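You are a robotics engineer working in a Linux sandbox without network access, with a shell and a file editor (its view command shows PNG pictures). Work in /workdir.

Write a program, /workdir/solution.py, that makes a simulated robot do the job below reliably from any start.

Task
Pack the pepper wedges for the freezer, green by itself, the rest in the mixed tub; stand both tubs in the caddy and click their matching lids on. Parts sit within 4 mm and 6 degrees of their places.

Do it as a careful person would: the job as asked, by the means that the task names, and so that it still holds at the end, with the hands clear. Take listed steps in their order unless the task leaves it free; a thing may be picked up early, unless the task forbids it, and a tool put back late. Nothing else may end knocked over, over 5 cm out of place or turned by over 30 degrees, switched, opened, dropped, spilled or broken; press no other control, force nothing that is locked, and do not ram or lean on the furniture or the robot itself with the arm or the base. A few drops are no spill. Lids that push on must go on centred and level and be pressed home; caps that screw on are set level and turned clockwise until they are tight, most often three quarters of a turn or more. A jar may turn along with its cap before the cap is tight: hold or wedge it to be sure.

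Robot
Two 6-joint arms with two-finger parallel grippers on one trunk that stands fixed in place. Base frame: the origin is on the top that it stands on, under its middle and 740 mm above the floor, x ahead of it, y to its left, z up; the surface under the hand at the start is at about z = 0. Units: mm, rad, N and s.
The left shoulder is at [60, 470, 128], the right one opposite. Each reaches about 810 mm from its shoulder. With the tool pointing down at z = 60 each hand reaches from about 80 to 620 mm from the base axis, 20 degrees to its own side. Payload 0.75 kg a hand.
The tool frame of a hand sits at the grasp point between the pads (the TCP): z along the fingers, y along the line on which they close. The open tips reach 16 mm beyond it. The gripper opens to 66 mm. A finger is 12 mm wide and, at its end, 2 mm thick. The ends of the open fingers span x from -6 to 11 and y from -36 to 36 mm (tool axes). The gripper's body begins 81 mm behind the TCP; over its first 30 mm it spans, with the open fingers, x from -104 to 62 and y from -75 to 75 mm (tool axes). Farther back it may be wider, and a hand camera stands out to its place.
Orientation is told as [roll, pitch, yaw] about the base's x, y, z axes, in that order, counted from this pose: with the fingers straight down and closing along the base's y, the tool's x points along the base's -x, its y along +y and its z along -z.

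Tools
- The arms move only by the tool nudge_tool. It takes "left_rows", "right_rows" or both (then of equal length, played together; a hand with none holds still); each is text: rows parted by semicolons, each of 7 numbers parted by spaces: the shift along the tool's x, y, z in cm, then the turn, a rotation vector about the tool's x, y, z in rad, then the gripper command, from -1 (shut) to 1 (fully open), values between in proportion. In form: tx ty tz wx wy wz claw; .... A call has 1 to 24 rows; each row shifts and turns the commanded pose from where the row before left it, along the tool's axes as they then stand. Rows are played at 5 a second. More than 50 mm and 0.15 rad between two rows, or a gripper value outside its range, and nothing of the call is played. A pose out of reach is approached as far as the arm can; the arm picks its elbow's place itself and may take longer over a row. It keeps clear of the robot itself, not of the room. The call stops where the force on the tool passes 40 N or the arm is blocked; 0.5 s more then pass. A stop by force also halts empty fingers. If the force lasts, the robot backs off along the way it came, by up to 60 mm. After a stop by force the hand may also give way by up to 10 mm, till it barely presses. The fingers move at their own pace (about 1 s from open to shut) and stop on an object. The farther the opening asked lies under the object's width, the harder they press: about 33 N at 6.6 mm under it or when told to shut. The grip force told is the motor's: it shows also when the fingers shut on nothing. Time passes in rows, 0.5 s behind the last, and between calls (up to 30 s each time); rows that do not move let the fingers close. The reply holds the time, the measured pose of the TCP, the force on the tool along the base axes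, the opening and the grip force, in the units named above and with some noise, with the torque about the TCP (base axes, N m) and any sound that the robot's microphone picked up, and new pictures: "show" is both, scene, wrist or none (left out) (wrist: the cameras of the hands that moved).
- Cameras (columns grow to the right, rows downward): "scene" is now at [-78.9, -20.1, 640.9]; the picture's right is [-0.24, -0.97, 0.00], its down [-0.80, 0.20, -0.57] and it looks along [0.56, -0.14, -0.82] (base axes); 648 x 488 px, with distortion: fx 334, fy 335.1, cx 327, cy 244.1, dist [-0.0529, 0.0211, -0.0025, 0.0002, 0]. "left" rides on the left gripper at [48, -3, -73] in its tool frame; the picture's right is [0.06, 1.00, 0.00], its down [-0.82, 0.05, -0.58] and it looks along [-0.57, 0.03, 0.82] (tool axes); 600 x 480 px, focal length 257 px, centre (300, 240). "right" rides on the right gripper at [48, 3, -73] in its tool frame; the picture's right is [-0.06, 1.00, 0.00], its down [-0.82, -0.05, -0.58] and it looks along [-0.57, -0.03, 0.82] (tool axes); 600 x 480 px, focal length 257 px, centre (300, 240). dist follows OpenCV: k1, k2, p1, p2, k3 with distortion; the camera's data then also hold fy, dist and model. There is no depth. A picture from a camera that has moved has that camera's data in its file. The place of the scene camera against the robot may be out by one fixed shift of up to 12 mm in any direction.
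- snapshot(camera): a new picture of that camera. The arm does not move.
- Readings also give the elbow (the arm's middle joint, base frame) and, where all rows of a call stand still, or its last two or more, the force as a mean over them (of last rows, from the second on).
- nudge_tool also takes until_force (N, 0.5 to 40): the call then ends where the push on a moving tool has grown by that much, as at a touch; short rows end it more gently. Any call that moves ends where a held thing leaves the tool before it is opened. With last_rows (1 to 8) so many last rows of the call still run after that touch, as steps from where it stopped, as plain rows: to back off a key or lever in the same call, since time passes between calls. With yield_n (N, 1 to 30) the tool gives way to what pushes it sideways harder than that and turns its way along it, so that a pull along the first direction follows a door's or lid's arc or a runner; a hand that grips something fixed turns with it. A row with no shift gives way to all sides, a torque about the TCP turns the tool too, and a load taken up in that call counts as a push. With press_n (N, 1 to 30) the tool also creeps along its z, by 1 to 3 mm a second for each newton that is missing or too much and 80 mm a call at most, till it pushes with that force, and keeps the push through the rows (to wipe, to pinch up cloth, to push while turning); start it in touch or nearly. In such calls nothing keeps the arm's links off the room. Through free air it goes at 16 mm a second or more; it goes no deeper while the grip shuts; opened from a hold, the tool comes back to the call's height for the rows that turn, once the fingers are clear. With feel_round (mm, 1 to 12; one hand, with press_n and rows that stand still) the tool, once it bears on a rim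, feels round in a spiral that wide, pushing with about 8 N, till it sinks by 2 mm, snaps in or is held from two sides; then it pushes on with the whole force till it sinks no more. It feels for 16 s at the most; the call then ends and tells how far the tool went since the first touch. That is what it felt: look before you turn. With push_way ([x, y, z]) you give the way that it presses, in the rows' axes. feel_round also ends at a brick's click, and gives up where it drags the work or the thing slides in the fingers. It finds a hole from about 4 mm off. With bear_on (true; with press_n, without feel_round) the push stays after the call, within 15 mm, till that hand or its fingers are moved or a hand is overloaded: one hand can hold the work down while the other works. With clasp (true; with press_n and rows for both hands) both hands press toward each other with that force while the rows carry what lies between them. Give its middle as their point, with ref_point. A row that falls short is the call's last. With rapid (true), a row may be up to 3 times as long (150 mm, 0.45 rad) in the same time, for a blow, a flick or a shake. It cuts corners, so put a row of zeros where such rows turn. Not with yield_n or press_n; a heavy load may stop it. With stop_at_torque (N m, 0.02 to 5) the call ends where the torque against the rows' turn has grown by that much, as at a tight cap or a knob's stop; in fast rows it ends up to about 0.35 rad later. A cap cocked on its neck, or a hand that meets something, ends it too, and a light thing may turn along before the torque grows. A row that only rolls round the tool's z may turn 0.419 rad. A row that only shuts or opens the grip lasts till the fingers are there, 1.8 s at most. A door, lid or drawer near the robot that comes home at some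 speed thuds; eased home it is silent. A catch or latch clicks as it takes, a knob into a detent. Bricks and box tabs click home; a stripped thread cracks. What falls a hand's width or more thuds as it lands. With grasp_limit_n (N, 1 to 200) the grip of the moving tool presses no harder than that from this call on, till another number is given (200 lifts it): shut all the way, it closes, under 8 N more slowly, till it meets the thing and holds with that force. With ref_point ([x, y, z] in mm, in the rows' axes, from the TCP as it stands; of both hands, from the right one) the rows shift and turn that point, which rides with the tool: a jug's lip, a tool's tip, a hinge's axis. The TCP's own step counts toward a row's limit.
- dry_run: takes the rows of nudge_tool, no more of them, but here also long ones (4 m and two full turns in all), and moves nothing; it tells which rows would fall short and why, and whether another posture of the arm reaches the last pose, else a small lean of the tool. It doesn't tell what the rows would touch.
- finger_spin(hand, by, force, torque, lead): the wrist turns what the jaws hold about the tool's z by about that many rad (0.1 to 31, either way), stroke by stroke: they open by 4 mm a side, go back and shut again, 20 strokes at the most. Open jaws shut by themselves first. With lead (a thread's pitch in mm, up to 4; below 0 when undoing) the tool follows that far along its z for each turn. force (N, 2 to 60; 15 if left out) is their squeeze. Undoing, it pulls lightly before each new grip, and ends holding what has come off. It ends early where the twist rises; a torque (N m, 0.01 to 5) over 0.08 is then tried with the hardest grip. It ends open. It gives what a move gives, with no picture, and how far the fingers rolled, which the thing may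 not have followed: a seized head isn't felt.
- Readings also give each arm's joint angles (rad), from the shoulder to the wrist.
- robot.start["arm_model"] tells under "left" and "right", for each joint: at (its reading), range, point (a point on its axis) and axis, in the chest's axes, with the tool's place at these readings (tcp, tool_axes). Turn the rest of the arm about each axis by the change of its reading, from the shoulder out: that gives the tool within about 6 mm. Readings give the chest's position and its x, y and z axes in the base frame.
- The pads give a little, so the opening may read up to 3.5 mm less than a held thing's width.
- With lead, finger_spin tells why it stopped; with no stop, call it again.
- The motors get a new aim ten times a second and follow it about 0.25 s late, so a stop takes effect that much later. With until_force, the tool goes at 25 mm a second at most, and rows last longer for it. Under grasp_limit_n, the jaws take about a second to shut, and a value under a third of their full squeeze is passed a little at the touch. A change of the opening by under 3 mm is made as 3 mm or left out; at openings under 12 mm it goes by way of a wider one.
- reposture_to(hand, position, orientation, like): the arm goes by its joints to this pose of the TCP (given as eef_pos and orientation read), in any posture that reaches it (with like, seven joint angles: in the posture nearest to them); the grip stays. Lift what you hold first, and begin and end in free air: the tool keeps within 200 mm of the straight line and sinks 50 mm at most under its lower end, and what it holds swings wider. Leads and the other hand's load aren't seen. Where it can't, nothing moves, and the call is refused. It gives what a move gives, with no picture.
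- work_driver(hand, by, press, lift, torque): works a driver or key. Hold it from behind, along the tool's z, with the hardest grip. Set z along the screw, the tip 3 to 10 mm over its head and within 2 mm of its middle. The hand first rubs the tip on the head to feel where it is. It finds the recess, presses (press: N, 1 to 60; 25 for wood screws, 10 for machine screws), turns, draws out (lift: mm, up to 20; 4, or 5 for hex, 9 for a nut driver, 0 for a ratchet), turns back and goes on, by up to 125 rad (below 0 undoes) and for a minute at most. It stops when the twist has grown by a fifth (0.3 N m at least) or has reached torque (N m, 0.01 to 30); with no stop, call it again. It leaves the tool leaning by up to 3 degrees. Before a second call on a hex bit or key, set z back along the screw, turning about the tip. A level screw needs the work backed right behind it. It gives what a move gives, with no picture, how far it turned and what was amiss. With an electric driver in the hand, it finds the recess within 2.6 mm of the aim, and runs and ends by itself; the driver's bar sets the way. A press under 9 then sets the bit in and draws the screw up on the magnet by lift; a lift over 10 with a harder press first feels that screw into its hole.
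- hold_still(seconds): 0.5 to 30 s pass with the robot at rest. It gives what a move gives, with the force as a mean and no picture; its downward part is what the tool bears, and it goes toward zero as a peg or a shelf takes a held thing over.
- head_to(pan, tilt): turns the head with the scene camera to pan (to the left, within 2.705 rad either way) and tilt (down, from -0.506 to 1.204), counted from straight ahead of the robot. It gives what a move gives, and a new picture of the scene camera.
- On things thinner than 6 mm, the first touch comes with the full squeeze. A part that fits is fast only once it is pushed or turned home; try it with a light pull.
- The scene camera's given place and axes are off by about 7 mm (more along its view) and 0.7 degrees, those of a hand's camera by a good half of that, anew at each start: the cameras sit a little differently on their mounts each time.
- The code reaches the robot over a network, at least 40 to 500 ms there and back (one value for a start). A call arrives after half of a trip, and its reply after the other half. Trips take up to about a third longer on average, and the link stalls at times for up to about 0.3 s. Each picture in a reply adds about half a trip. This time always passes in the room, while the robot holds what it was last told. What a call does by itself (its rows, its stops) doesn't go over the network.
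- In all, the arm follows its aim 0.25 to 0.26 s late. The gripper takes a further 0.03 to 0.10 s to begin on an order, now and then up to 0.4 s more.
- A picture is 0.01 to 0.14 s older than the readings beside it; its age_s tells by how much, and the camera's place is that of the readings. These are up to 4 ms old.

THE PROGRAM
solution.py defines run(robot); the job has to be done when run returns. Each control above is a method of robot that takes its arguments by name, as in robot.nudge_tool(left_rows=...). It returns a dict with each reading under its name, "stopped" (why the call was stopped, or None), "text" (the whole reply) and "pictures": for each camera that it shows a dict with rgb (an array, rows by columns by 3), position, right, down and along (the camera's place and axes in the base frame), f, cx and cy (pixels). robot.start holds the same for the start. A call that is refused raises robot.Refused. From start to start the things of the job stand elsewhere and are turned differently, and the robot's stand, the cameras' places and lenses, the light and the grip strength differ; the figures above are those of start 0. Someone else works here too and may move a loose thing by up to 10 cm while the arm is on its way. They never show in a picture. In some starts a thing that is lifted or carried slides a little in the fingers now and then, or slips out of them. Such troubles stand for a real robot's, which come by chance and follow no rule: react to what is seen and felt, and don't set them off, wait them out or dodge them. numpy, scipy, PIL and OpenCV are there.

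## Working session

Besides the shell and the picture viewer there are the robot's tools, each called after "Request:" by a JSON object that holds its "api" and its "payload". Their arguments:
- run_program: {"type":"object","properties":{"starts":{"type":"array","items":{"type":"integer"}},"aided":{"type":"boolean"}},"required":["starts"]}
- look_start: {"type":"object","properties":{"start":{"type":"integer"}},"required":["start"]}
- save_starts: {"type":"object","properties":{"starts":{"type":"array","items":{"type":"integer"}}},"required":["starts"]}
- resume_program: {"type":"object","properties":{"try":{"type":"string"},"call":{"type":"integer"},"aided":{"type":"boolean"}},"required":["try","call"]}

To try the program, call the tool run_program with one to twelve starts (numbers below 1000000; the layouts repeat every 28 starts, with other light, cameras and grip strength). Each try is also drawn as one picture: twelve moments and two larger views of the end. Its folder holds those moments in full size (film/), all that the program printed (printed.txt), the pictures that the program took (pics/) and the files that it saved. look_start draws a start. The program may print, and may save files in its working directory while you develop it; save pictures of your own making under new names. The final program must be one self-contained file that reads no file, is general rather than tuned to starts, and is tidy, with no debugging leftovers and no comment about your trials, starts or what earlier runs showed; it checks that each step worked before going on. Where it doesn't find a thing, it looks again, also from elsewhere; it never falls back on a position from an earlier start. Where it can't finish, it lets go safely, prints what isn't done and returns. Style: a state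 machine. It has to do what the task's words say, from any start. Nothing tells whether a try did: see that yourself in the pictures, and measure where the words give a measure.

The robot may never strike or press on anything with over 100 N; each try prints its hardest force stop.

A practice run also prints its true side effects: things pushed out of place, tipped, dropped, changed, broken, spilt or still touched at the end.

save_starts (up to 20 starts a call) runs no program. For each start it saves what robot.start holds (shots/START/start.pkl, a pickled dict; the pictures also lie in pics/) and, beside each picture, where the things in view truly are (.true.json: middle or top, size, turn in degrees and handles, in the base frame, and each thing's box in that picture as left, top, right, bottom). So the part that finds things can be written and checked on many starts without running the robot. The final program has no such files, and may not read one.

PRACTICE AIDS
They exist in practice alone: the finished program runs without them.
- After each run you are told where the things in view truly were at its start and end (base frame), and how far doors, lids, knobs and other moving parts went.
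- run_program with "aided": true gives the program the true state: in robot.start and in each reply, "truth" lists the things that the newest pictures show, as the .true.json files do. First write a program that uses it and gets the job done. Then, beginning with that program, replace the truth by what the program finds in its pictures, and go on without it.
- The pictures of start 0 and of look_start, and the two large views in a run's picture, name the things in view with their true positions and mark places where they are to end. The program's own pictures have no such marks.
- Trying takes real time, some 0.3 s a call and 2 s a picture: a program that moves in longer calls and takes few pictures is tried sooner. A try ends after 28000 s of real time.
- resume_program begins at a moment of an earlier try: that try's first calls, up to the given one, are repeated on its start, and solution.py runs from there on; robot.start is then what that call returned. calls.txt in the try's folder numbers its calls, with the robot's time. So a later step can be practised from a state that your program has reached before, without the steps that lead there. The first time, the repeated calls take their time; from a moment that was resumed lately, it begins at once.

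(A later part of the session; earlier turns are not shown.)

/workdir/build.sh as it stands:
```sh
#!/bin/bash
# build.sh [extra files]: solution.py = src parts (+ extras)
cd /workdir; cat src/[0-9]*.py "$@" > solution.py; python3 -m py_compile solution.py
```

```bash
cd /workdir && cat src/40_wedges.py src/60_grasps.py; cat dev/summ.py dev/verify.py
```

```text
# ----------------------------------------------------------------------------- wedges

def wedge_skin():
    """Points on a wedge's skin. Its x runs from foot to foot, its y along it, and its z to its crown."""
    arc, sections = np.linspace(-1.45, 1.45, 11), [-12.3, 0, 8, 12.3]
    return np.vstack([np.c_[np.interp(y, sections, [15.4, 16.5, 15.6, 11.6]) * np.sin(arc), np.full_like(arc, y),
                            np.interp(y, sections, [13.0, 14.3, 14.5, 14.0]) * np.cos(arc) - 7.5]
                      for y in (-12.3, -6, 0, 4, 8, 12.3)])


def wedge_postures():
    """Ways to lie, each with a cost for how unusual it is: on its feet, on end, on its back, or leaning."""
    ways = [(0, 0, 0.0), (90, 0, 0.05), (-90, 0, 0.05), (180, 0, 0.3)]
    ways += [(tip, 0, 0.2) for tip in (-75, -60, -45, -30, -15, 15, 30, 45, 60, 75)]
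    ways += [(0, roll, 0.15) for roll in (-20, -10, 10, 20)]
    ways += [(tip, roll, 0.3) for tip in (-50, -20, 20, 50) for roll in (-20, 20)]
    yaws = [about_z(yaw) for yaw in np.radians(np.arange(0, 360, 5))]
    axes = [yaw @ Rotation.from_euler("xy", [tip, roll], degrees=True).as_matrix() for tip, roll, _ in ways for yaw in yaws]
    return np.array(axes), np.repeat([cost for _, _, cost in ways], len(yaws))


WEDGE_SKIN = wedge_skin()
POSTURE_AXES, POSTURE_COSTS = wedge_postures()


class Wedge:
    """A patch of pepper in a picture: its pixels, its colour and about where it lies."""

    def __init__(self, view, pixels, z):
        self.pixels, self.p = pixels, view.onto(pixels.mean(0), z)
        channels = view.channels[pixels[:, 1], pixels[:, 0]]
        self.colour = GREEN if np.percentile(greenness(channels), 80) > -0.08 else MIXED
        self.gaudiness = np.percentile(gaudiness(channels), 80)
        self.sight = Pose(view.camera.p, swing(UP, self.p - view.camera.p))
        self.distance = norm(self.p - view.camera.p)
        rays = view.rays(cv2.convexHull(pixels)[:, 0]) @ self.sight.R
        self.outline = (self.distance * rays[:, :2] / rays[:, 2:]).astype(np.float32)
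        self.across = 2 * cv2.minEnclosingCircle(self.outline)[1]
        self.area = cv2.contourArea(self.outline)
        self.whole = view.shows(pixels[:, None] + [[-2, -2], [-2, 2], [2, -2], [2, 2]]).mean() > 0.995
        self.pose, self.misfit, self.evidence = None, np.inf, []

    @property
    def likely(self):
        """Whether it is large and gaudy enough. Small, dull warm spots are found on other food too."""
        return self.area > 100 and self.gaudiness > 0.55 and (self.colour == GREEN or self.area * self.gaudiness > 220)

    def fit(self, floor, evidence=()):
        """Finds the pose, resting at the floor's height, whose outline is most like the patch's.
        The evidence holds each posture's misfit in earlier pictures."""
        directions = circle(32)[0][:, :2]
        seen = (self.outline @ directions.T).max(0) + self.distance / 150 * (0.35 if self.colour == GREEN else -0.45)
        corners = WEDGE_SKIN @ POSTURE_AXES.transpose(0, 2, 1) @ self.sight.R
        drawn = ((corners[..., :2] / (1 + corners[..., 2:] / self.distance)) @ directions.T).max(1)
        shifts = (seen - drawn) @ directions / (len(directions) / 2)
        rest = seen - drawn - shifts @ directions.T
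        growth = np.clip((rest * drawn).sum(1) / (drawn * drawn).sum(1), -0.15, 0.15)
        misfit = np.sqrt(np.mean((rest - growth[:, None] * drawn) ** 2, 1))
        self.evidence = [*evidence, misfit + 20 * growth ** 2]
        best = np.argmin(np.mean(self.evidence, 0) + POSTURE_COSTS)
        axes, ray = POSTURE_AXES[best], self.sight.R @ vec(shifts[best], self.distance)
        height = floor - (WEDGE_SKIN @ axes[2]).min() + 1
        self.p = self.sight.p + ray * (height - self.sight.p[2]) / ray[2]
        self.pose, self.misfit = Pose(self.p, axes), misfit[best]


def find_wedges(view, z=12.0):
    """The patches of a wedge's size and colour. Patches of several wedges that touch are split."""
    vivid = (gaudiness(view.channels) > 0.33 + 5 / (view.rgb.max(-1) + 1)) & (view.clear > 0)
    vivid = cv2.morphologyEx(cv2.medianBlur(vivid.astype(np.uint8), 3), cv2.MORPH_CLOSE, np.ones((3, 3)))
    _, labels, boxes, _ = cv2.connectedComponentsWithStats(vivid)
    found, areas = [], boxes[1:, cv2.CC_STAT_AREA]
    for label in np.flatnonzero((areas >= 12) & (areas < 30000)) + 1:
        pixels = np.argwhere(labels == label)[:, ::-1].astype(np.int32)
        parts = [Wedge(view, pixels, z)]
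        if parts[0].across > 92:
            continue
        channels = view.channels[pixels[:, 1], pixels[:, 0]]
        green, strong = greenness(channels) > -0.08, vividness(channels) > 0.9
        if parts[0].across > 53 and parts[0].area > 700 or min((green & strong).mean(), (~green & strong).mean()) > 0.12:
            features = np.c_[pixels, green * np.ptp(pixels, axis=0).max() / 2].astype(np.float32)
            groups = 2 if parts[0].area < 2000 else 3
            which = cv2.kmeans(features, groups, None, (cv2.TERM_CRITERIA_MAX_ITER, 20, 0), 3, cv2.KMEANS_PP_CENTERS)[1][:, 0]
            parts = [Wedge(view, pixels[which == k], z) for k in range(groups)]
        found += [part for part in parts if part.likely and (TABLE[0] < part.p[:2]).all() and (part.p[:2] < TABLE[1]).all()]
    return found


# ----------------------------------------------------------------------------- choosing poses

# The wedge's axis to close along, the pads' place on its z, the tips' height over the floor, and a cost.
WEDGE_GRIPS = (1, 3.0, 4.5, 0.0), (0, -3.5, 2.5, 1.4), (2, 1.0, 3.5, 2.5)
PITCHES = 0.0, -0.14, 0.14, -0.28, 0.28, -0.42, 0.42
ROLLS = 0.0, -0.12, 0.12, -0.24, 0.24
TURNS = np.radians(np.arange(0, 360, 15))


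def easiest(arm, options):
    """The pose of the cheapest option, the turn from where the hand is counted in."""
    return cheapest([(cost + arm.detour(pose), pose) for cost, pose in options])[1]


def viewpoint(arm, table, place, height, points, skip=(), aside=0.0):
    """A pose above a place, from which the hand's camera shows it, with the hand turned aside by about so much."""
    options = []
    for twist in np.arange(-2.7, 2.71, 0.3):
        for back in (0, 25, 50):
            p = vec(place[:2], height) + back * unit(vec(300, arm.shoulder[1] / 2, 0) - place * [1, 1, 0])
            pose = arm.within_reach(Pose(p, hand_axes(arm.outward(place) + twist)))
            cost = arm.strain(pose) + table.crowding(pose.of(points), 30, skip) + back / 15
            options.append((cost + max(aside - abs(twist), 0), pose))
    return cheapest(options)[1]


def lean_needed(arm, place):
    return arm.within_reach(Pose(vec(place[:2], 45), hand_axes(arm.outward(place)))).lean


def tip_points(*widths):
    return np.array([[x, side * width / 2, TIP] for x in (-2, 8) for side in (-1, 1) for width in widths])


def over_floor(table, pose, points, height):
    """The pose, moved along the fingers till the lowest of its points is so high over its floor."""
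    points = pose.of(points)
    return pose * Pose([0, 0, (table.floor(points, 4) + height - points[:, 2]).max() / pose.R[2, 2]])


def wedge_grasp(arm, table, wedge, failed, earlier_plans):
    """The best pose to take a wedge from, and the opening for it. It shuns ways of closing that have
    failed, and closing across the arch of a wedge that lies on its feet, whose flanks slope.
    With each new plan it holds more to the way that the hand already stands."""
    skin, options, steadiness = wedge.pose.of(WEDGE_SKIN), [], 1 + earlier_plans ** 2
    for axis, offset, height, cost in WEDGE_GRIPS:
        way = wedge.pose.R[:, axis]
        if abs(way[2]) > 0.65:
            continue
        across, sloping = unit(way * [1, 1, 0]), (axis == 0) * max(wedge.pose.R[2, 2], 0) ** 2
        middle, extent = wedge.pose.of([0, 0, offset]), skin @ across
        middle += across * ((extent.min() + extent.max()) / 2 - middle @ across)
        width = np.ptp(extent)
        cost += 6 * way[2] ** 2 + 4 * sloping + 2 * sum(abs(across @ earlier) > 0.9 for earlier in failed)
        for flip, roll, pitch in itertools.product((-1, 1), ROLLS, PITCHES):
            pose = arm.within_reach(Pose(vec(middle[:2], 45), hand_axes(bearing(across) + flip * np.pi / 2, [roll, pitch, 0])))
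            pose = pose.shifted(vec(middle[:2], wedge.p[2]) - pose.of([PAD, 0, TIP - 6]))
            posed = cost + 8 * pose.lean ** 2 + 12 * pose.R[2, 1] ** 2 + arm.strain(pose) + steadiness * arm.detour(pose)
            for spare in (18, 12, 6):
                tips = tip_points(*np.linspace(width, width + spare + 4, 5))
                grasp = over_floor(table, pose, tips, height)
                bite = skin[:, 2].min() + 14 - grasp.of(tip_points(width))[:, 2].reshape(2, 2).mean(0).max()
                total = posed + ((18 - spare) / 8) ** 2 + (max(10 + sloping - bite, 0) / (3 - 2 * sloping)) ** 2
                if not options or total < cheapest(options)[0]:
                    total += table.crowding(grasp.of(hand_points(width + spare)), 9, [wedge]) + 2 * table.crowding(grasp.of(tips), 5, [wedge])
                    options.append((total, grasp, width + spare))
    return cheapest(options)[1:]


def release_in_tub(arm, table, tub, covered, opening):
    """A pose with the fingers in a tub, clear of its wall and beside the wedges already in it, or else above them."""
    options, points, yaw = [], hand_points(opening), yaw_and_lean(arm.pose.R)[0]
    for aside in (0, -0.5, 0.5, -1.0, 1.0):
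        axes = arm.within_reach(Pose(tub.pose.p + 45 * UP, hand_axes(yaw + aside))).R
        for x in range(-24, 25, 4):
            for y in range(-12, 13, 6):
                tips = tub.pose.p + axes @ [x, y, 0] * [1, 1, 0]
                beneath = (apart(covered, tips) < 19).sum()
                pose = Pose(tips + (29 + min(beneath / 2, 13)) * UP - axes @ [PAD, 0, TIP], axes)
                inside = tub.pose.inv().of(pose.of(points))
                inside = inside[inside[:, 2] < TUB_HEIGHT + 6]
                room = (tub_radius(inside[:, 2]) - apart(inside, vec(0, 0))).min()
                options.append((max(9 - room, 0) + beneath / 15 - min(abs(x), 20) / 10 + abs(aside) / 3, pose))
    options.sort(key=lambda option: option[0])
    return cheapest([(cost + arm.strain(pose) + table.crowding(pose.of(points), 16, [tub]), pose) for cost, pose in options[:60]])[1]


def tub_hold(flip, pitch):
    """The hand's pose in a tub's axes, with the wall between the pads."""
    taper = np.arctan2(TUB_RIM - TUB_FOOT, TUB_HEIGHT)
    axes = turn([0, taper, 0]) @ hand_axes(flip * np.pi / 2, [0, pitch, 0])
    return Pose(vec(tub_radius(45) - 1, 0, 45) - axes @ [PAD, 0, 6], axes)


def lid_hold(pitch):
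    """The hand's pose in a lid's axes, with the handle between the pads."""
    axes = hand_axes(0, [0, pitch, 0])
    return Pose(vec(0, 0, LID_SKIRT + 8.5 + 5 * abs(pitch)) - axes @ [PAD, 0, TIP - 6], axes)


def turned_options(arm, table, thing, pose, hold, turns=TURNS):
    """(cost, pose) for the hand that holds a round thing at a pose, turned each way."""
    hands = [pose.spun(angle) * hold for angle in turns]
    return [(arm.strain(hand) + table.crowding(hand.of(hand_points(30)), 16, [thing]), hand) for hand in hands]


def lid_grasps(arm, table, lid, pitch):
    """(cost, pose) for the hand that takes a lid, from either end of its handle."""
    return turned_options(arm, table, lid, lid.pose, lid_hold(pitch), (0, np.pi))


def lid_seats(arm, table, tub, pitch):
    """(cost, pose) for the hand that presses a lid on, the handle rather along the caddy than across it."""
    seat = standing(tub.pose.p, tub.pose.p[2] + LID_SEAT, table.caddy.pose.yaw)
    options = turned_options(arm, table, tub, seat, lid_hold(pitch), TURNS[::6])
    return [(cost + 6 * (quarter % 2), hand) for quarter, (cost, hand) in enumerate(options)]
"""summ.py RUNPREFIX: margins and troubles in instrumented runs"""
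import sys,glob,re,pickle,numpy as np
for run in sorted(glob.glob(f'/workdir/runs/{sys.argv[1]}*')):
    T=open(run+'/trace.txt').read().split('\n'); st=None; m={}; grips=[]; n={}; F=0; presses=0
    for l in T:
        x=re.match(r'\[\d+\] t=\d+ (\w+)',l)
        if x: st=x[1]; n[st]=n.get(st,0)+1
        x=re.match(r"\s+sight (.*) (True|False) .*merit (-?[\d.]+)",l)
        if x: k=x[1].replace("green tub","G").replace("mixed tub","M").replace("'s ","")+('w' if st in('set_tub','sight_tub') else ''); m[k]=min(m.get(k,9),float(x[3]))
        x=re.match(r"\s+caddy refit.*'([\d.]+)'",l)
        if x: m['refit']=min(m.get('refit',9),float(x[1]))
        x=re.match(r"\s+grip \(0, 6\) ([\d.]+)",l)
        if x: grips.append(round(float(x[1])))
        x=re.search(r"F \[(.*)\]$",l)
        if x and st!='press_lid': F=max(F,eval(x[1])[2])
        if st=='press_lid' and 'press (5' in l: presses+=1
    log=pickle.load(open(run+'/log.pkl','rb')); last={}
    print(run.split('/')[-1],'calls',len(log),'Fz %.0f'%F,'lid presses',presses,m,'grips',grips)
    for l in T:
        if l.startswith(('Setback','Not ','Traceback')): print('     ',l[:150])
"""verify.py RUN -> tmp/verify.png: for each start the tubs just after being stood in the caddy, and the last survey"""
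import sys,glob,os
from PIL import Image, ImageDraw
ds=sorted(glob.glob(f'/workdir/runs/{sys.argv[1]}_start*')); rows=[]
for d in ds:
    fs=sorted(glob.glob(d+'/pics/*.png'))
    ends=[i for i,f in enumerate(fs) if 'scene' in f and 'scene' not in fs[i-1] and i>3]
    row=[Image.open(fs[ends[k]-1]).convert('RGB').crop((120,20,480,320)) for k in (-4,-3)]
    row.append(Image.open(fs[ends[-1]]).convert('RGB').crop((40,100,600,400)))
    f=sorted(glob.glob(d+'/film/*.png'))[-1]; im=Image.open(f).convert('RGB'); w,h=im.size
    row.append(im.resize((w*300//h,300)))
    ImageDraw.Draw(row[0]).text((3,3),d.split('/')[-1],fill=(255,255,0)); rows.append(row)
W=Image.new('RGB',(sum(i.size[0] for i in rows[0]),300*len(rows)))
for r,row in enumerate(rows):
    x=0
    for i in row: W.paste(i,(x,300*r)); x+=i.size[0]
W.save('/workdir/tmp/verify.png')
```

```bash
cd /workdir && ./build.sh && python3 -c "import solution" && cp solution.py tmp/solution_v8.py && cp -r src tmp/src_v8 && wc -l solution.py && tail -3 solution.py
```

```text
1878 solution.py

def run(robot):
    Job(robot).run()
```

Request:
{"api": "run_program", "payload": {"starts": [5017,5018,5020,5021,5022]}}

```text
start 5017: the program ran to its end; ended at 534 s after 310 calls; force stops 0; side effects: none; picture: runs/035_start5017/film.png
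truly, at the start (base frame, mm): freezer caddy middle [287.0, -168.0, 11.0], turned 36.0 degrees; green pepper tub middle [308.0, -357.0, 27.0], turned -90.0 degrees; mixed pepper tub middle [463.0, -383.0, 27.0], turned -85.0 degrees; green pepper wedge middle [246.0, 48.0, 18.0], turned -56.0 degrees; green pepper wedge middle [297.0, 64.0, 18.0], turned -127.0 degrees; green pepper wedge middle [479.0, -72.0, 8.0], turned -49.0 degrees; red pepper wedge middle [275.0, 153.0, 18.0], turned -154.0 degrees; orange pepper wedge middle [363.0, 33.0, 18.0], turned 95.0 degrees; yellow pepper wedge middle [465.0, 83.0, 18.0], turned 45.0 degrees; tub lid middle [461.0, -542.0, 13.0], turned 139.0 degrees; tub lid middle [259.0, -497.0, 13.0], turned -22.0 degrees; small white chopping board middle [353.0, 67.0, 5.0], turned -98.0 degrees; rice ball middle [303.0, 279.0, 23.0], turned -90.0 degrees; rice ball middle [373.0, 289.0, 23.0], turned -20.0 degrees; oblong plate middle [373.0, 284.0, 6.0], turned -90.0 degrees; leaflet middle [633.0, -169.0, 133.0], turned -89.0 degrees
truly, at the end (base frame, mm): freezer caddy middle [288.0, -170.0, 11.0], turned 36.0 degrees; green pepper tub middle [335.0, -137.0, 31.0], turned -74.0 degrees; mixed pepper tub middle [242.0, -206.0, 31.0], turned -40.0 degrees; green pepper wedge middle [347.0, -126.0, 16.0], turned -140.0 degrees; green pepper wedge middle [342.0, -135.0, 24.0], turned -141.0 degrees; green pepper wedge middle [318.0, -151.0, 16.0], turned -141.0 degrees; red pepper wedge middle [230.0, -225.0, 16.0], turned 54.0 degrees; orange pepper wedge middle [260.0, -207.0, 16.0], turned -10.0 degrees; yellow pepper wedge middle [234.0, -195.0, 20.0], turned 113.0 degrees; tub lid middle [335.0, -137.0, 65.0],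 turned -143.0 degrees; tub lid middle [242.0, -206.0, 65.0], turned 37.0 degrees; pepper roaster middle [358.0, 509.0, 16.0], turned -90.0 degrees; rice ball middle [303.0, 279.0, 23.0], turned -90.0 degrees; rice ball middle [373.0, 289.0, 23.0], turned -20.0 degrees; cored green pepper middle [378.0, 726.0, 38.0], turned -78.0 degrees; oblong plate middle [373.0, 284.0, 6.0], turned -90.0 degrees
Done: no wedge lies loose; both tubs are in the caddy and shut.

start 5018: the program ran to its end; ended at 628 s after 329 calls; force stops 0; side effects: none; picture: runs/035_start5018/film.png
truly, at the start (base frame, mm): freezer caddy middle [329.0, -116.0, 11.0], turned 86.0 degrees; green pepper tub middle [115.0, -290.0, 27.0], turned -115.0 degrees; mixed pepper tub middle [364.0, -323.0, 27.0], turned -104.0 degrees; green pepper wedge middle [155.0, 100.0, 8.0], turned 28.0 degrees; green pepper wedge middle [325.0, 144.0, 23.0], turned 110.0 degrees; green pepper wedge middle [401.0, 68.0, 23.0], turned -120.0 degrees; red pepper wedge middle [270.0, 192.0, 13.0], turned -97.0 degrees; orange pepper wedge middle [331.0, 74.0, 18.0], turned 92.0 degrees; yellow pepper wedge middle [362.0, 229.0, 8.0], turned -145.0 degrees; tub lid middle [489.0, -466.0, 13.0], turned -78.0 degrees; tub lid middle [251.0, -464.0, 13.0], turned -162.0 degrees; small white chopping board middle [323.0, 104.0, 5.0], turned -90.0 degrees; leaflet middle [567.0, -126.0, 133.0], turned -92.0 degrees; rice ball middle [393.0, 329.0, 23.0], turned 50.0 degrees; rice ball middle [323.0, 339.0, 23.0], turned -20.0 degrees; rice ball middle [253.0, 329.0, 23.0], turned -90.0 degrees
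truly, at the end (base frame, mm): freezer caddy middle [330.0, -116.0, 11.0], turned 88.0 degrees; green pepper tub middle [332.0, -61.0, 31.0], turned -114.0 degrees; mixed pepper tub middle [329.0, -176.0, 31.0], turned -89.0 degrees; green pepper wedge middle [336.0, -63.0, 21.0], turned 155.0 degrees; yellow pepper wedge middle [313.0, -187.0, 16.0], turned 38.0 degrees; tub lid middle [332.0, -61.0, 65.0], turned 91.0 degrees; tub lid middle [329.0, -176.0, 65.0], turned -91.0 degrees; pepper roaster middle [308.0, 559.0, 16.0], turned -90.0 degrees; rice ball middle [323.0, 339.0, 23.0], turned -20.0 degrees; rice ball middle [253.0, 329.0, 23.0], turned -90.0 degrees; oblong plate middle [323.0, 334.0, 6.0], turned -90.0 degrees; rice ball middle [393.0, 329.0, 23.0], turned 50.0 degrees; leaflet middle [582.0, 539.0, 133.0], turned -90.0 degrees; cored yellow pepper middle [240.0, 776.0, 38.0], turned -84.0 degrees; cored green pepper middle [328.0, 776.0, 38.0], turned -78.0 degrees; cored red pepper middle [416.0, 775.0, 38.0], turned -90.0 degrees
Setback: the mixed tub's lid is not where it was
Done: no wedge lies loose; both tubs are in the caddy and shut.

start 5020: the program ran to its end; ended at 572 s after 313 calls; force stops 0; side effects: none; picture: runs/035_start5020/film.png
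truly, at the start (base frame, mm): freezer caddy middle [309.0, -132.0, 11.0], turned 2.0 degrees; green pepper tub middle [192.0, -331.0, 27.0], turned -74.0 degrees; mixed pepper tub middle [365.0, -282.0, 27.0], turned -96.0 degrees; green pepper wedge middle [152.0, 48.0, 8.0], turned -30.0 degrees; green pepper wedge middle [340.0, 150.0, 23.0], turned 112.0 degrees; green pepper wedge middle [421.0, 110.0, 18.0], turned 11.0 degrees; red pepper wedge middle [182.0, 184.0, 8.0], turned -81.0 degrees; orange pepper wedge middle [352.0, 98.0, 18.0], turned -119.0 degrees; yellow pepper wedge middle [390.0, 186.0, 18.0], turned -142.0 degrees; tub lid middle [499.0, -425.0, 13.0], turned -82.0 degrees; tub lid middle [249.0, -476.0, 13.0], turned -84.0 degrees; small white chopping board middle [340.0, 110.0, 5.0], turned -88.0 degrees; rice ball middle [393.0, 329.0, 23.0], turned 50.0 degrees; leaflet middle [582.0, -121.0, 133.0], turned -90.0 degrees; rice ball middle [323.0, 339.0, 23.0], turned -20.0 degrees; rice ball middle [253.0, 329.0, 23.0], turned -90.0 degrees
truly, at the end (base frame, mm): freezer caddy middle [312.0, -129.0, 11.0], turned 1.0 degrees; green pepper tub middle [369.0, -129.0, 31.0], turned -92.0 degrees; mixed pepper tub middle [254.0, -129.0, 31.0], turned -70.0 degrees; green pepper wedge middle [354.0, -139.0, 16.0], turned -152.0 degrees; green pepper wedge middle [369.0, -106.0, 15.0], turned 21.0 degrees; tub lid middle [369.0, -129.0, 65.0], turned 3.0 degrees; tub lid middle [254.0, -129.0, 65.0], turned 2.0 degrees; pepper roaster middle [308.0, 559.0, 16.0], turned -90.0 degrees; rice ball middle [323.0, 339.0, 23.0], turned -20.0 degrees; rice ball middle [253.0, 329.0, 23.0], turned -90.0 degrees; oblong plate middle [323.0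, 334.0, 6.0], turned -90.0 degrees; rice ball middle [393.0, 329.0, 23.0], turned 50.0 degrees; leaflet middle [582.0, 539.0, 133.0], turned -90.0 degrees; cored red pepper middle [416.0, 775.0, 38.0], turned -90.0 degrees; bamboo chopping board middle [328.0, 821.0, 5.0], turned -90.0 degrees
Done: no wedge lies loose; both tubs are in the caddy and shut.

start 5021: the program ran to its end; ended at 572 s after 311 calls; force stops 0; side effects: none; picture: runs/035_start5021/film.png
truly, at the start (base frame, mm): freezer caddy middle [300.0, -166.0, 11.0], turned 45.0 degrees; green pepper tub middle [216.0, -367.0, 27.0], turned 173.0 degrees; mixed pepper tub middle [400.0, -352.0, 27.0], turned -89.0 degrees; green pepper wedge middle [325.0, 1.0, 18.0], turned 115.0 degrees; green pepper wedge middle [341.0, 181.0, 8.0], turned 26.0 degrees; green pepper wedge middle [426.0, 76.0, 18.0], turned 113.0 degrees; red pepper wedge middle [226.0, 97.0, 8.0], turned -169.0 degrees; orange pepper wedge middle [404.0, 13.0, 18.0], turned 40.0 degrees; yellow pepper wedge middle [442.0, 163.0, 8.0], turned -138.0 degrees; tub lid middle [452.0, -476.0, 13.0], turned -5.0 degrees; tub lid middle [239.0, -500.0, 13.0], turned -87.0 degrees; small white chopping board middle [373.0, 54.0, 5.0], turned -90.0 degrees; rice ball middle [303.0, 279.0, 23.0], turned -90.0 degrees; rice ball middle [373.0, 289.0, 23.0], turned -20.0 degrees; rice ball middle [443.0, 279.0, 23.0], turned 50.0 degrees; oblong plate middle [373.0, 284.0, 6.0], turned -90.0 degrees
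truly, at the end (base frame, mm): freezer caddy middle [304.0, -165.0, 11.0], turned 44.0 degrees; green pepper tub middle [346.0, -127.0, 31.0], turned 178.0 degrees; mixed pepper tub middle [263.0, -206.0, 31.0], turned -58.0 degrees; green pepper wedge middle [355.0, -121.0, 16.0], turned 33.0 degrees; red pepper wedge middle [250.0, -223.0, 16.0], turned 54.0 degrees; orange pepper wedge middle [269.0, -202.0, 24.0], turned 48.0 degrees; tub lid middle [346.0, -127.0, 65.0], turned 46.0 degrees; tub lid middle [264.0, -206.0, 65.0], turned 46.0 degrees; pepper roaster middle [358.0, 509.0, 16.0], turned -90.0 degrees; rice ball middle [303.0, 279.0, 23.0], turned -90.0 degrees; cored yellow pepper middle [290.0, 726.0, 38.0], turned -84.0 degrees; rice ball middle [373.0, 289.0, 23.0], turned -20.0 degrees; cored green pepper middle [378.0, 726.0, 38.0], turned -78.0 degrees; oblong plate middle [373.0, 284.0, 6.0], turned -90.0 degrees; rice ball middle [443.0, 279.0, 23.0], turned 50.0 degrees; cored red pepper middle [466.0, 725.0, 38.0], turned -90.0 degrees
Done: no wedge lies loose; both tubs are in the caddy and shut.

start 5022: the program ran to its end; ended at 652 s after 301 calls; force stops 0; side effects: none; picture: runs/035_start5022/film.png
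truly, at the start (base frame, mm): freezer caddy middle [321.0, -124.0, 11.0], turned -89.0 degrees; green pepper tub middle [143.0, -239.0, 27.0], turned 120.0 degrees; mixed pepper tub middle [368.0, -315.0, 27.0], turned -89.0 degrees; green pepper wedge middle [118.0, 119.0, 12.0], turned 19.0 degrees; green pepper wedge middle [291.0, 158.0, 18.0], turned -137.0 degrees; green pepper wedge middle [416.0, -2.0, 8.0], turned -91.0 degrees; red pepper wedge middle [139.0, 179.0, 13.0], turned 149.0 degrees; orange pepper wedge middle [203.0, 25.0, 12.0], turned 88.0 degrees; yellow pepper wedge middle [381.0, 132.0, 12.0], turned -45.0 degrees; tub lid middle [539.0, -438.0, 13.0], turned -46.0 degrees; tub lid middle [334.0, -459.0, 13.0], turned 171.0 degrees; small white chopping board middle [249.0, 98.0, 5.0], turned -95.0 degrees; leaflet middle [572.0, -114.0, 133.0], turned -89.0 degrees; rice ball middle [393.0, 329.0, 23.0], turned 50.0 degrees; rice ball middle [323.0, 339.0, 23.0], turned -20.0 degrees; rice ball middle [253.0, 329.0, 23.0], turned -90.0 degrees
truly, at the end (base frame, mm): freezer caddy middle [321.0, -125.0, 11.0], turned -88.0 degrees; green pepper tub middle [317.0, -69.0, 31.0], turned 124.0 degrees; mixed pepper tub middle [324.0, -184.0, 31.0], turned -72.0 degrees; red pepper wedge middle [334.0, -179.0, 16.0], turned 36.0 degrees; orange pepper wedge middle [308.0, -200.0, 16.0], turned 36.0 degrees; yellow pepper wedge middle [345.0, -168.0, 23.0], turned -143.0 degrees; tub lid middle [317.0, -69.0, 65.0], turned 92.0 degrees; tub lid middle [324.0, -184.0, 65.0], turned -88.0 degrees; pepper roaster middle [308.0, 559.0, 16.0], turned -90.0 degrees; rice ball middle [323.0, 339.0, 23.0], turned -20.0 degrees; rice ball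 middle [253.0, 329.0, 23.0], turned -90.0 degrees; oblong plate middle [323.0, 334.0, 6.0], turned -90.0 degrees; rice ball middle [393.0, 329.0, 23.0], turned 50.0 degrees; leaflet middle [582.0, 539.0, 133.0], turned -90.0 degrees
Setback: the fingers have shut at 0 mm
Done: no wedge lies loose; both tubs are in the caddy and shut.
```

```bash
cd /workdir && python3 dev/verify.py 035
```

```text
(no output)
```

View /workdir/tmp/verify.png

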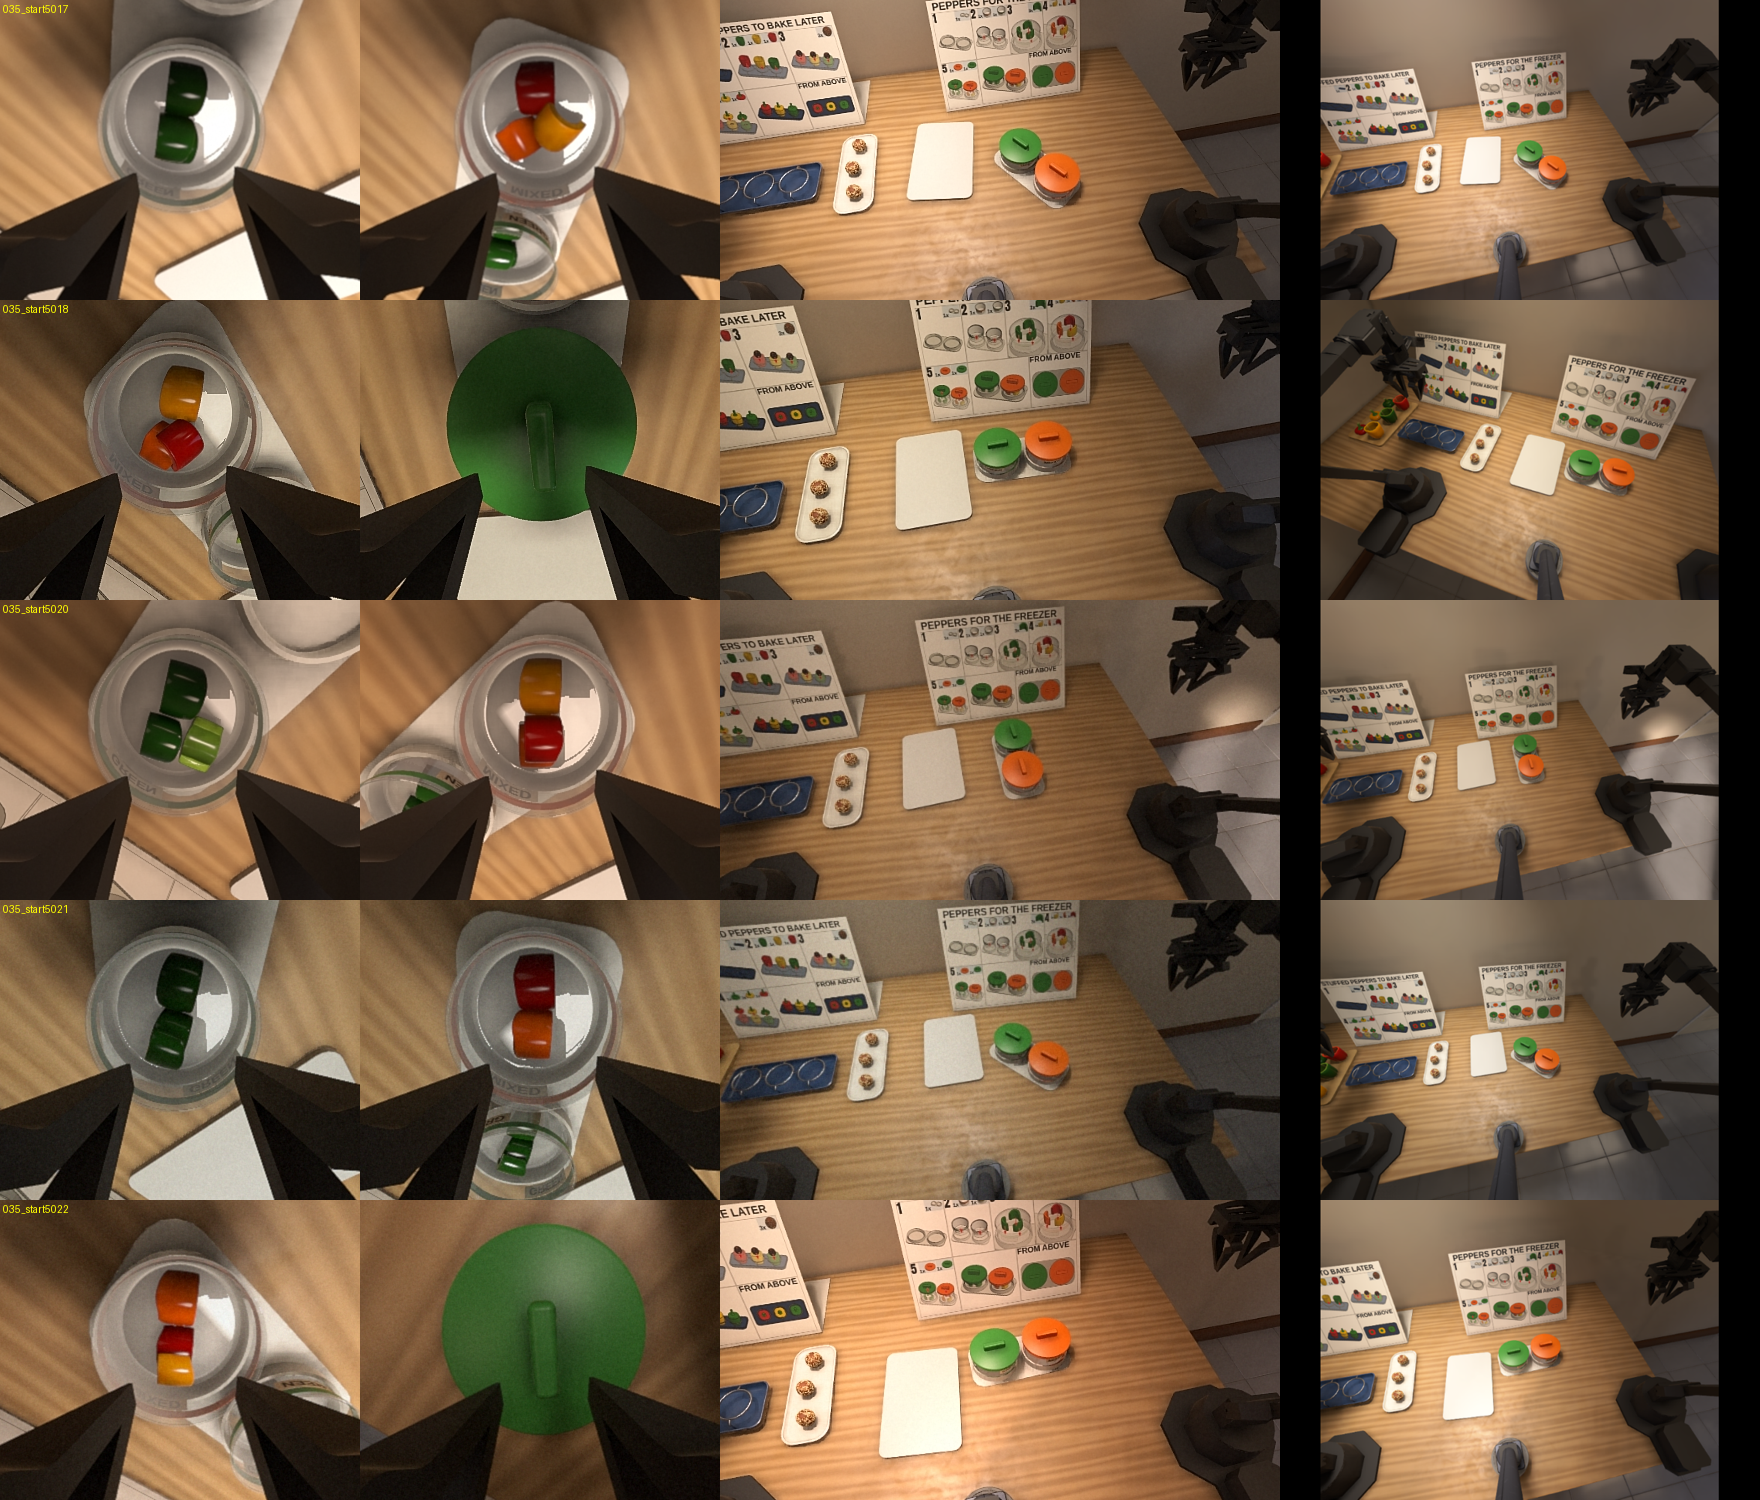

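Request:
{"api": "run_program", "payload": {"starts": [5023,5024,5025,5026,5027]}}

```text
start 5023: the program ran to its end; ended at 622 s after 320 calls; force stops 0; side effects: none; picture: runs/036_start5023/film.png
truly, at the start (base frame, mm): freezer caddy middle [259.0, -90.0, 11.0], turned 170.0 degrees; green pepper tub middle [233.0, -309.0, 27.0], turned 77.0 degrees; mixed pepper tub middle [381.0, -278.0, 27.0], turned -102.0 degrees; green pepper wedge middle [166.0, 89.0, 8.0], turned 115.0 degrees; green pepper wedge middle [309.0, 193.0, 12.0], turned 123.0 degrees; green pepper wedge middle [447.0, 61.0, 18.0], turned -58.0 degrees; red pepper wedge middle [253.0, 188.0, 13.0], turned -116.0 degrees; orange pepper wedge middle [340.0, 96.0, 18.0], turned 166.0 degrees; yellow pepper wedge middle [354.0, 207.0, 12.0], turned -117.0 degrees; tub lid middle [487.0, -418.0, 13.0], turned 71.0 degrees; tub lid middle [304.0, -449.0, 13.0], turned -93.0 degrees; small white chopping board middle [342.0, 111.0, 5.0], turned -87.0 degrees; leaflet middle [582.0, -113.0, 133.0], turned -90.0 degrees; rice ball middle [393.0, 329.0, 23.0], turned 50.0 degrees; rice ball middle [323.0, 339.0, 23.0], turned -20.0 degrees; rice ball middle [253.0, 329.0, 23.0], turned -90.0 degrees
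truly, at the end (base frame, mm): freezer caddy middle [260.0, -87.0, 11.0], turned 170.0 degrees; green pepper tub middle [203.0, -78.0, 31.0], turned 107.0 degrees; mixed pepper tub middle [317.0, -95.0, 31.0], turned -70.0 degrees; green pepper wedge middle [212.0, -63.0, 16.0], turned -99.0 degrees; red pepper wedge middle [332.0, -85.0, 16.0], turned -132.0 degrees; yellow pepper wedge middle [323.0, -93.0, 23.0], turned 46.0 degrees; tub lid middle [203.0, -78.0, 65.0], turned 171.0 degrees; tub lid middle [317.0, -95.0, 65.0], turned 170.0 degrees; pepper roaster middle [308.0, 559.0, 16.0], turned -90.0 degrees; rice ball middle [323.0, 339.0, 23.0], turned -20.0 degrees; rice ball middle [253.0, 329.0, 23.0], turned -90.0 degrees; oblong plate middle [323.0, 334.0, 6.0], turned -90.0 degrees; rice ball middle [393.0, 329.0, 23.0], turned 50.0 degrees; leaflet middle [582.0, 539.0, 133.0], turned -90.0 degrees
Done: no wedge lies loose; both tubs are in the caddy and shut.

start 5024: the program ran to its end; ended at 518 s after 288 calls; force stops 0; side effects: none; picture: runs/036_start5024/film.png
truly, at the start (base frame, mm): freezer caddy middle [345.0, -120.0, 11.0], turned -8.0 degrees; green pepper tub middle [201.0, -307.0, 27.0], turned 89.0 degrees; mixed pepper tub middle [415.0, -268.0, 27.0], turned 84.0 degrees; green pepper wedge middle [193.0, 28.0, 23.0], turned -67.0 degrees; green pepper wedge middle [357.0, 220.0, 8.0], turned 173.0 degrees; green pepper wedge middle [322.0, 70.0, 18.0], turned 4.0 degrees; red pepper wedge middle [171.0, 122.0, 18.0], turned 107.0 degrees; orange pepper wedge middle [238.0, 8.0, 18.0], turned -125.0 degrees; yellow pepper wedge middle [495.0, 124.0, 8.0], turned 170.0 degrees; tub lid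 middle [445.0, -426.0, 13.0], turned 178.0 degrees; tub lid middle [242.0, -454.0, 13.0], turned -146.0 degrees; small white chopping board middle [262.0, 76.0, 5.0], turned -82.0 degrees; leaflet middle [582.0, -121.0, 133.0], turned -90.0 degrees; rice ball middle [393.0, 329.0, 23.0], turned 50.0 degrees; rice ball middle [323.0, 339.0, 23.0], turned -20.0 degrees; rice ball middle [253.0, 329.0, 23.0], turned -90.0 degrees
truly, at the end (base frame, mm): freezer caddy middle [346.0, -123.0, 11.0], turned -9.0 degrees; green pepper tub middle [403.0, -134.0, 31.0], turned 69.0 degrees; mixed pepper tub middle [288.0, -116.0, 31.0], turned 114.0 degrees; green pepper wedge middle [384.0, -146.0, 16.0], turned 27.0 degrees; yellow pepper wedge middle [288.0, -102.0, 16.0], turned -40.0 degrees; tub lid middle [403.0, -134.0, 65.0], turned 171.0 degrees; tub lid middle [288.0, -116.0, 65.0], turned 170.0 degrees; pepper roaster middle [308.0, 559.0, 16.0], turned -90.0 degrees; rice ball middle [323.0, 339.0, 23.0], turned -20.0 degrees; rice ball middle [253.0, 329.0, 23.0], turned -90.0 degrees; oblong plate middle [323.0, 334.0, 6.0], turned -90.0 degrees; rice ball middle [393.0, 329.0, 23.0], turned 50.0 degrees; leaflet middle [582.0, 539.0, 133.0], turned -90.0 degrees
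Done: no wedge lies loose; both tubs are in the caddy and shut.

start 5025: the program ran to its end; ended at 577 s after 317 calls; force stops 0; side effects: none; picture: runs/036_start5025/film.png
truly, at the start (base frame, mm): freezer caddy middle [322.0, -104.0, 11.0], turned -14.0 degrees; green pepper tub middle [88.0, -228.0, 27.0], turned -87.0 degrees; mixed pepper tub middle [246.0, -296.0, 27.0], turned -97.0 degrees; green pepper wedge middle [174.0, 88.0, 18.0], turned 52.0 degrees; green pepper wedge middle [318.0, 238.0, 8.0], turned 109.0 degrees; green pepper wedge middle [330.0, 47.0, 18.0], turned -127.0 degrees; red pepper wedge middle [235.0, 239.0, 8.0], turned -69.0 degrees; orange pepper wedge middle [265.0, 70.0, 18.0], turned -35.0 degrees; yellow pepper wedge middle [428.0, 190.0, 8.0], turned 12.0 degrees; tub lid middle [437.0, -459.0, 13.0], turned 0.0 degrees; tub lid middle [230.0, -467.0, 13.0], turned 9.0 degrees; small white chopping board middle [289.0, 109.0, 5.0], turned -91.0 degrees; leaflet middle [567.0, -122.0, 133.0], turned -90.0 degrees; rice ball middle [393.0, 329.0, 23.0], turned 50.0 degrees; rice ball middle [323.0, 339.0, 23.0], turned -20.0 degrees; rice ball middle [253.0, 329.0, 23.0], turned -90.0 degrees
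truly, at the end (base frame, mm): freezer caddy middle [321.0, -105.0, 11.0], turned -14.0 degrees; green pepper tub middle [264.0, -92.0, 31.0], turned -105.0 degrees; mixed pepper tub middle [376.0, -121.0, 31.0], turned -124.0 degrees; green pepper wedge middle [251.0, -106.0, 16.0], turned 59.0 degrees; green pepper wedge middle [267.0, -72.0, 16.0], turned 64.0 degrees; green pepper wedge middle [276.0, -87.0, 23.0], turned -110.0 degrees; yellow pepper wedge middle [354.0, -128.0, 16.0], turned -159.0 degrees; tub lid middle [264.0, -92.0, 65.0], turned -15.0 degrees; tub lid middle [376.0, -121.0, 65.0], turned -15.0 degrees; pepper roaster middle [308.0, 559.0, 16.0], turned -90.0 degrees; rice ball middle [323.0, 339.0, 23.0], turned -20.0 degrees; rice ball middle [253.0, 329.0, 23.0], turned -90.0 degrees; oblong plate middle [323.0, 334.0, 6.0], turned -90.0 degrees; rice ball middle [393.0, 329.0, 23.0], turned 50.0 degrees; leaflet middle [582.0, 539.0, 133.0], turned -90.0 degrees; bamboo chopping board middle [328.0, 821.0, 5.0], turned -90.0 degrees
Done: no wedge lies loose; both tubs are in the caddy and shut.

start 5026: the program ran to its end; ended at 448 s after 263 calls; force stops 0; side effects: none; picture: runs/036_start5026/film.png
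truly, at the start (base frame, mm): freezer caddy middle [324.0, -98.0, 11.0], turned 178.0 degrees; green pepper tub middle [130.0, -176.0, 27.0], turned -9.0 degrees; mixed pepper tub middle [369.0, -236.0, 27.0], turned -93.0 degrees; green pepper wedge middle [179.0, 26.0, 8.0], turned -98.0 degrees; green pepper wedge middle [290.0, 122.0, 18.0], turned 62.0 degrees; green pepper wedge middle [396.0, 47.0, 18.0], turned -73.0 degrees; red pepper wedge middle [236.0, 52.0, 18.0], turned -176.0 degrees; orange pepper wedge middle [295.0, 15.0, 18.0], turned 172.0 degrees; yellow pepper wedge middle [394.0, 190.0, 15.0], turned 133.0 degrees; tub lid middle [410.0, -424.0, 13.0], turned 58.0 degrees; tub lid middle [235.0, -316.0, 13.0], turned -77.0 degrees; small white chopping board middle [336.0, 99.0, 5.0], turned -81.0 degrees; leaflet middle [582.0, -121.0, 133.0], turned -90.0 degrees; rice ball middle [393.0, 329.0, 23.0], turned 50.0 degrees; rice ball middle [323.0, 339.0, 23.0], turned -20.0 degrees; rice ball middle [253.0, 329.0, 23.0], turned -90.0 degrees
truly, at the end (base frame, mm): freezer caddy middle [323.0, -101.0, 11.0], turned 178.0 degrees; green pepper tub middle [379.0, -105.0, 31.0], turned -56.0 degrees; mixed pepper tub middle [266.0, -99.0, 31.0], turned -64.0 degrees; green pepper wedge middle [366.0, -115.0, 16.0], turned -119.0 degrees; green pepper wedge middle [382.0, -78.0, 19.0], turned -160.0 degrees; red pepper wedge middle [275.0, -86.0, 16.0], turned -116.0 degrees; orange pepper wedge middle [258.0, -120.0, 16.0], turned -108.0 degrees; yellow pepper wedge middle [265.0, -93.0, 23.0], turned 69.0 degrees; tub lid middle [379.0, -105.0, 65.0], turned 0.0 degrees; tub lid middle [266.0, -99.0, 65.0], turned -179.0 degrees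; pepper roaster middle [308.0, 559.0, 16.0], turned -90.0 degrees; rice ball middle [323.0, 339.0, 23.0], turned -20.0 degrees; rice ball middle [253.0, 329.0, 23.0], turned -90.0 degrees; oblong plate middle [323.0, 334.0, 6.0], turned -90.0 degrees; rice ball middle [393.0, 329.0, 23.0], turned 50.0 degrees; leaflet middle [582.0, 539.0, 133.0], turned -90.0 degrees
Done: no wedge lies loose; both tubs are in the caddy and shut.

start 5027: the program ran to its end; ended at 633 s after 306 calls; force stops 0; side effects: none; picture: runs/036_start5027/film.png
truly, at the start (base frame, mm): freezer caddy middle [324.0, -170.0, 11.0], turned -95.0 degrees; green pepper tub middle [95.0, -260.0, 27.0], turned -65.0 degrees; mixed pepper tub middle [385.0, -380.0, 27.0], turned -101.0 degrees; green pepper wedge middle [164.0, 72.0, 8.0], turned -140.0 degrees; green pepper wedge middle [274.0, 96.0, 18.0], turned -154.0 degrees; green pepper wedge middle [433.0, 78.0, 18.0], turned -137.0 degrees; red pepper wedge middle [183.0, 156.0, 8.0], turned -161.0 degrees; orange pepper wedge middle [259.0, 37.0, 18.0], turned -155.0 degrees; yellow pepper wedge middle [349.0, 156.0, 8.0], turned 89.0 degrees; tub lid middle [552.0, -500.0, 13.0], turned -123.0 degrees; tub lid middle [227.0, -475.0, 13.0], turned 18.0 degrees; small white chopping board middle [343.0, 47.0, 5.0], turned -90.0 degrees; rice ball middle [253.0, 279.0, 23.0], turned -90.0 degrees; rice ball middle [323.0, 289.0, 23.0], turned -20.0 degrees; rice ball middle [393.0, 279.0, 23.0], turned 50.0 degrees; oblong plate middle [323.0, 284.0, 6.0], turned -90.0 degrees
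truly, at the end (base frame, mm): freezer caddy middle [325.0, -170.0, 11.0], turned -95.0 degrees; green pepper tub middle [331.0, -114.0, 31.0], turned -78.0 degrees; mixed pepper tub middle [322.0, -228.0, 31.0], turned -68.0 degrees; green pepper wedge middle [312.0, -116.0, 16.0], turned 71.0 degrees; green pepper wedge middle [324.0, -90.0, 22.0], turned 40.0 degrees; orange pepper wedge middle [306.0, -242.0, 16.0], turned -134.0 degrees; tub lid middle [331.0, -114.0, 65.0], turned 86.0 degrees; tub lid middle [322.0, -228.0, 65.0], turned 86.0 degrees; pepper roaster middle [308.0, 509.0, 16.0], turned -90.0 degrees; rice ball middle [323.0, 289.0, 23.0], turned -20.0 degrees; rice ball middle [253.0, 279.0, 23.0], turned -90.0 degrees; oblong plate middle [323.0, 284.0, 6.0], turned -90.0 degrees; rice ball middle [393.0, 279.0, 23.0], turned 50.0 degrees; leaflet middle [582.0, 489.0, 133.0], turned -90.0 degrees
Done: no wedge lies loose; both tubs are in the caddy and shut.
```

```bash
cd /workdir && python3 dev/verify.py 036
```

```text
(no output)
```

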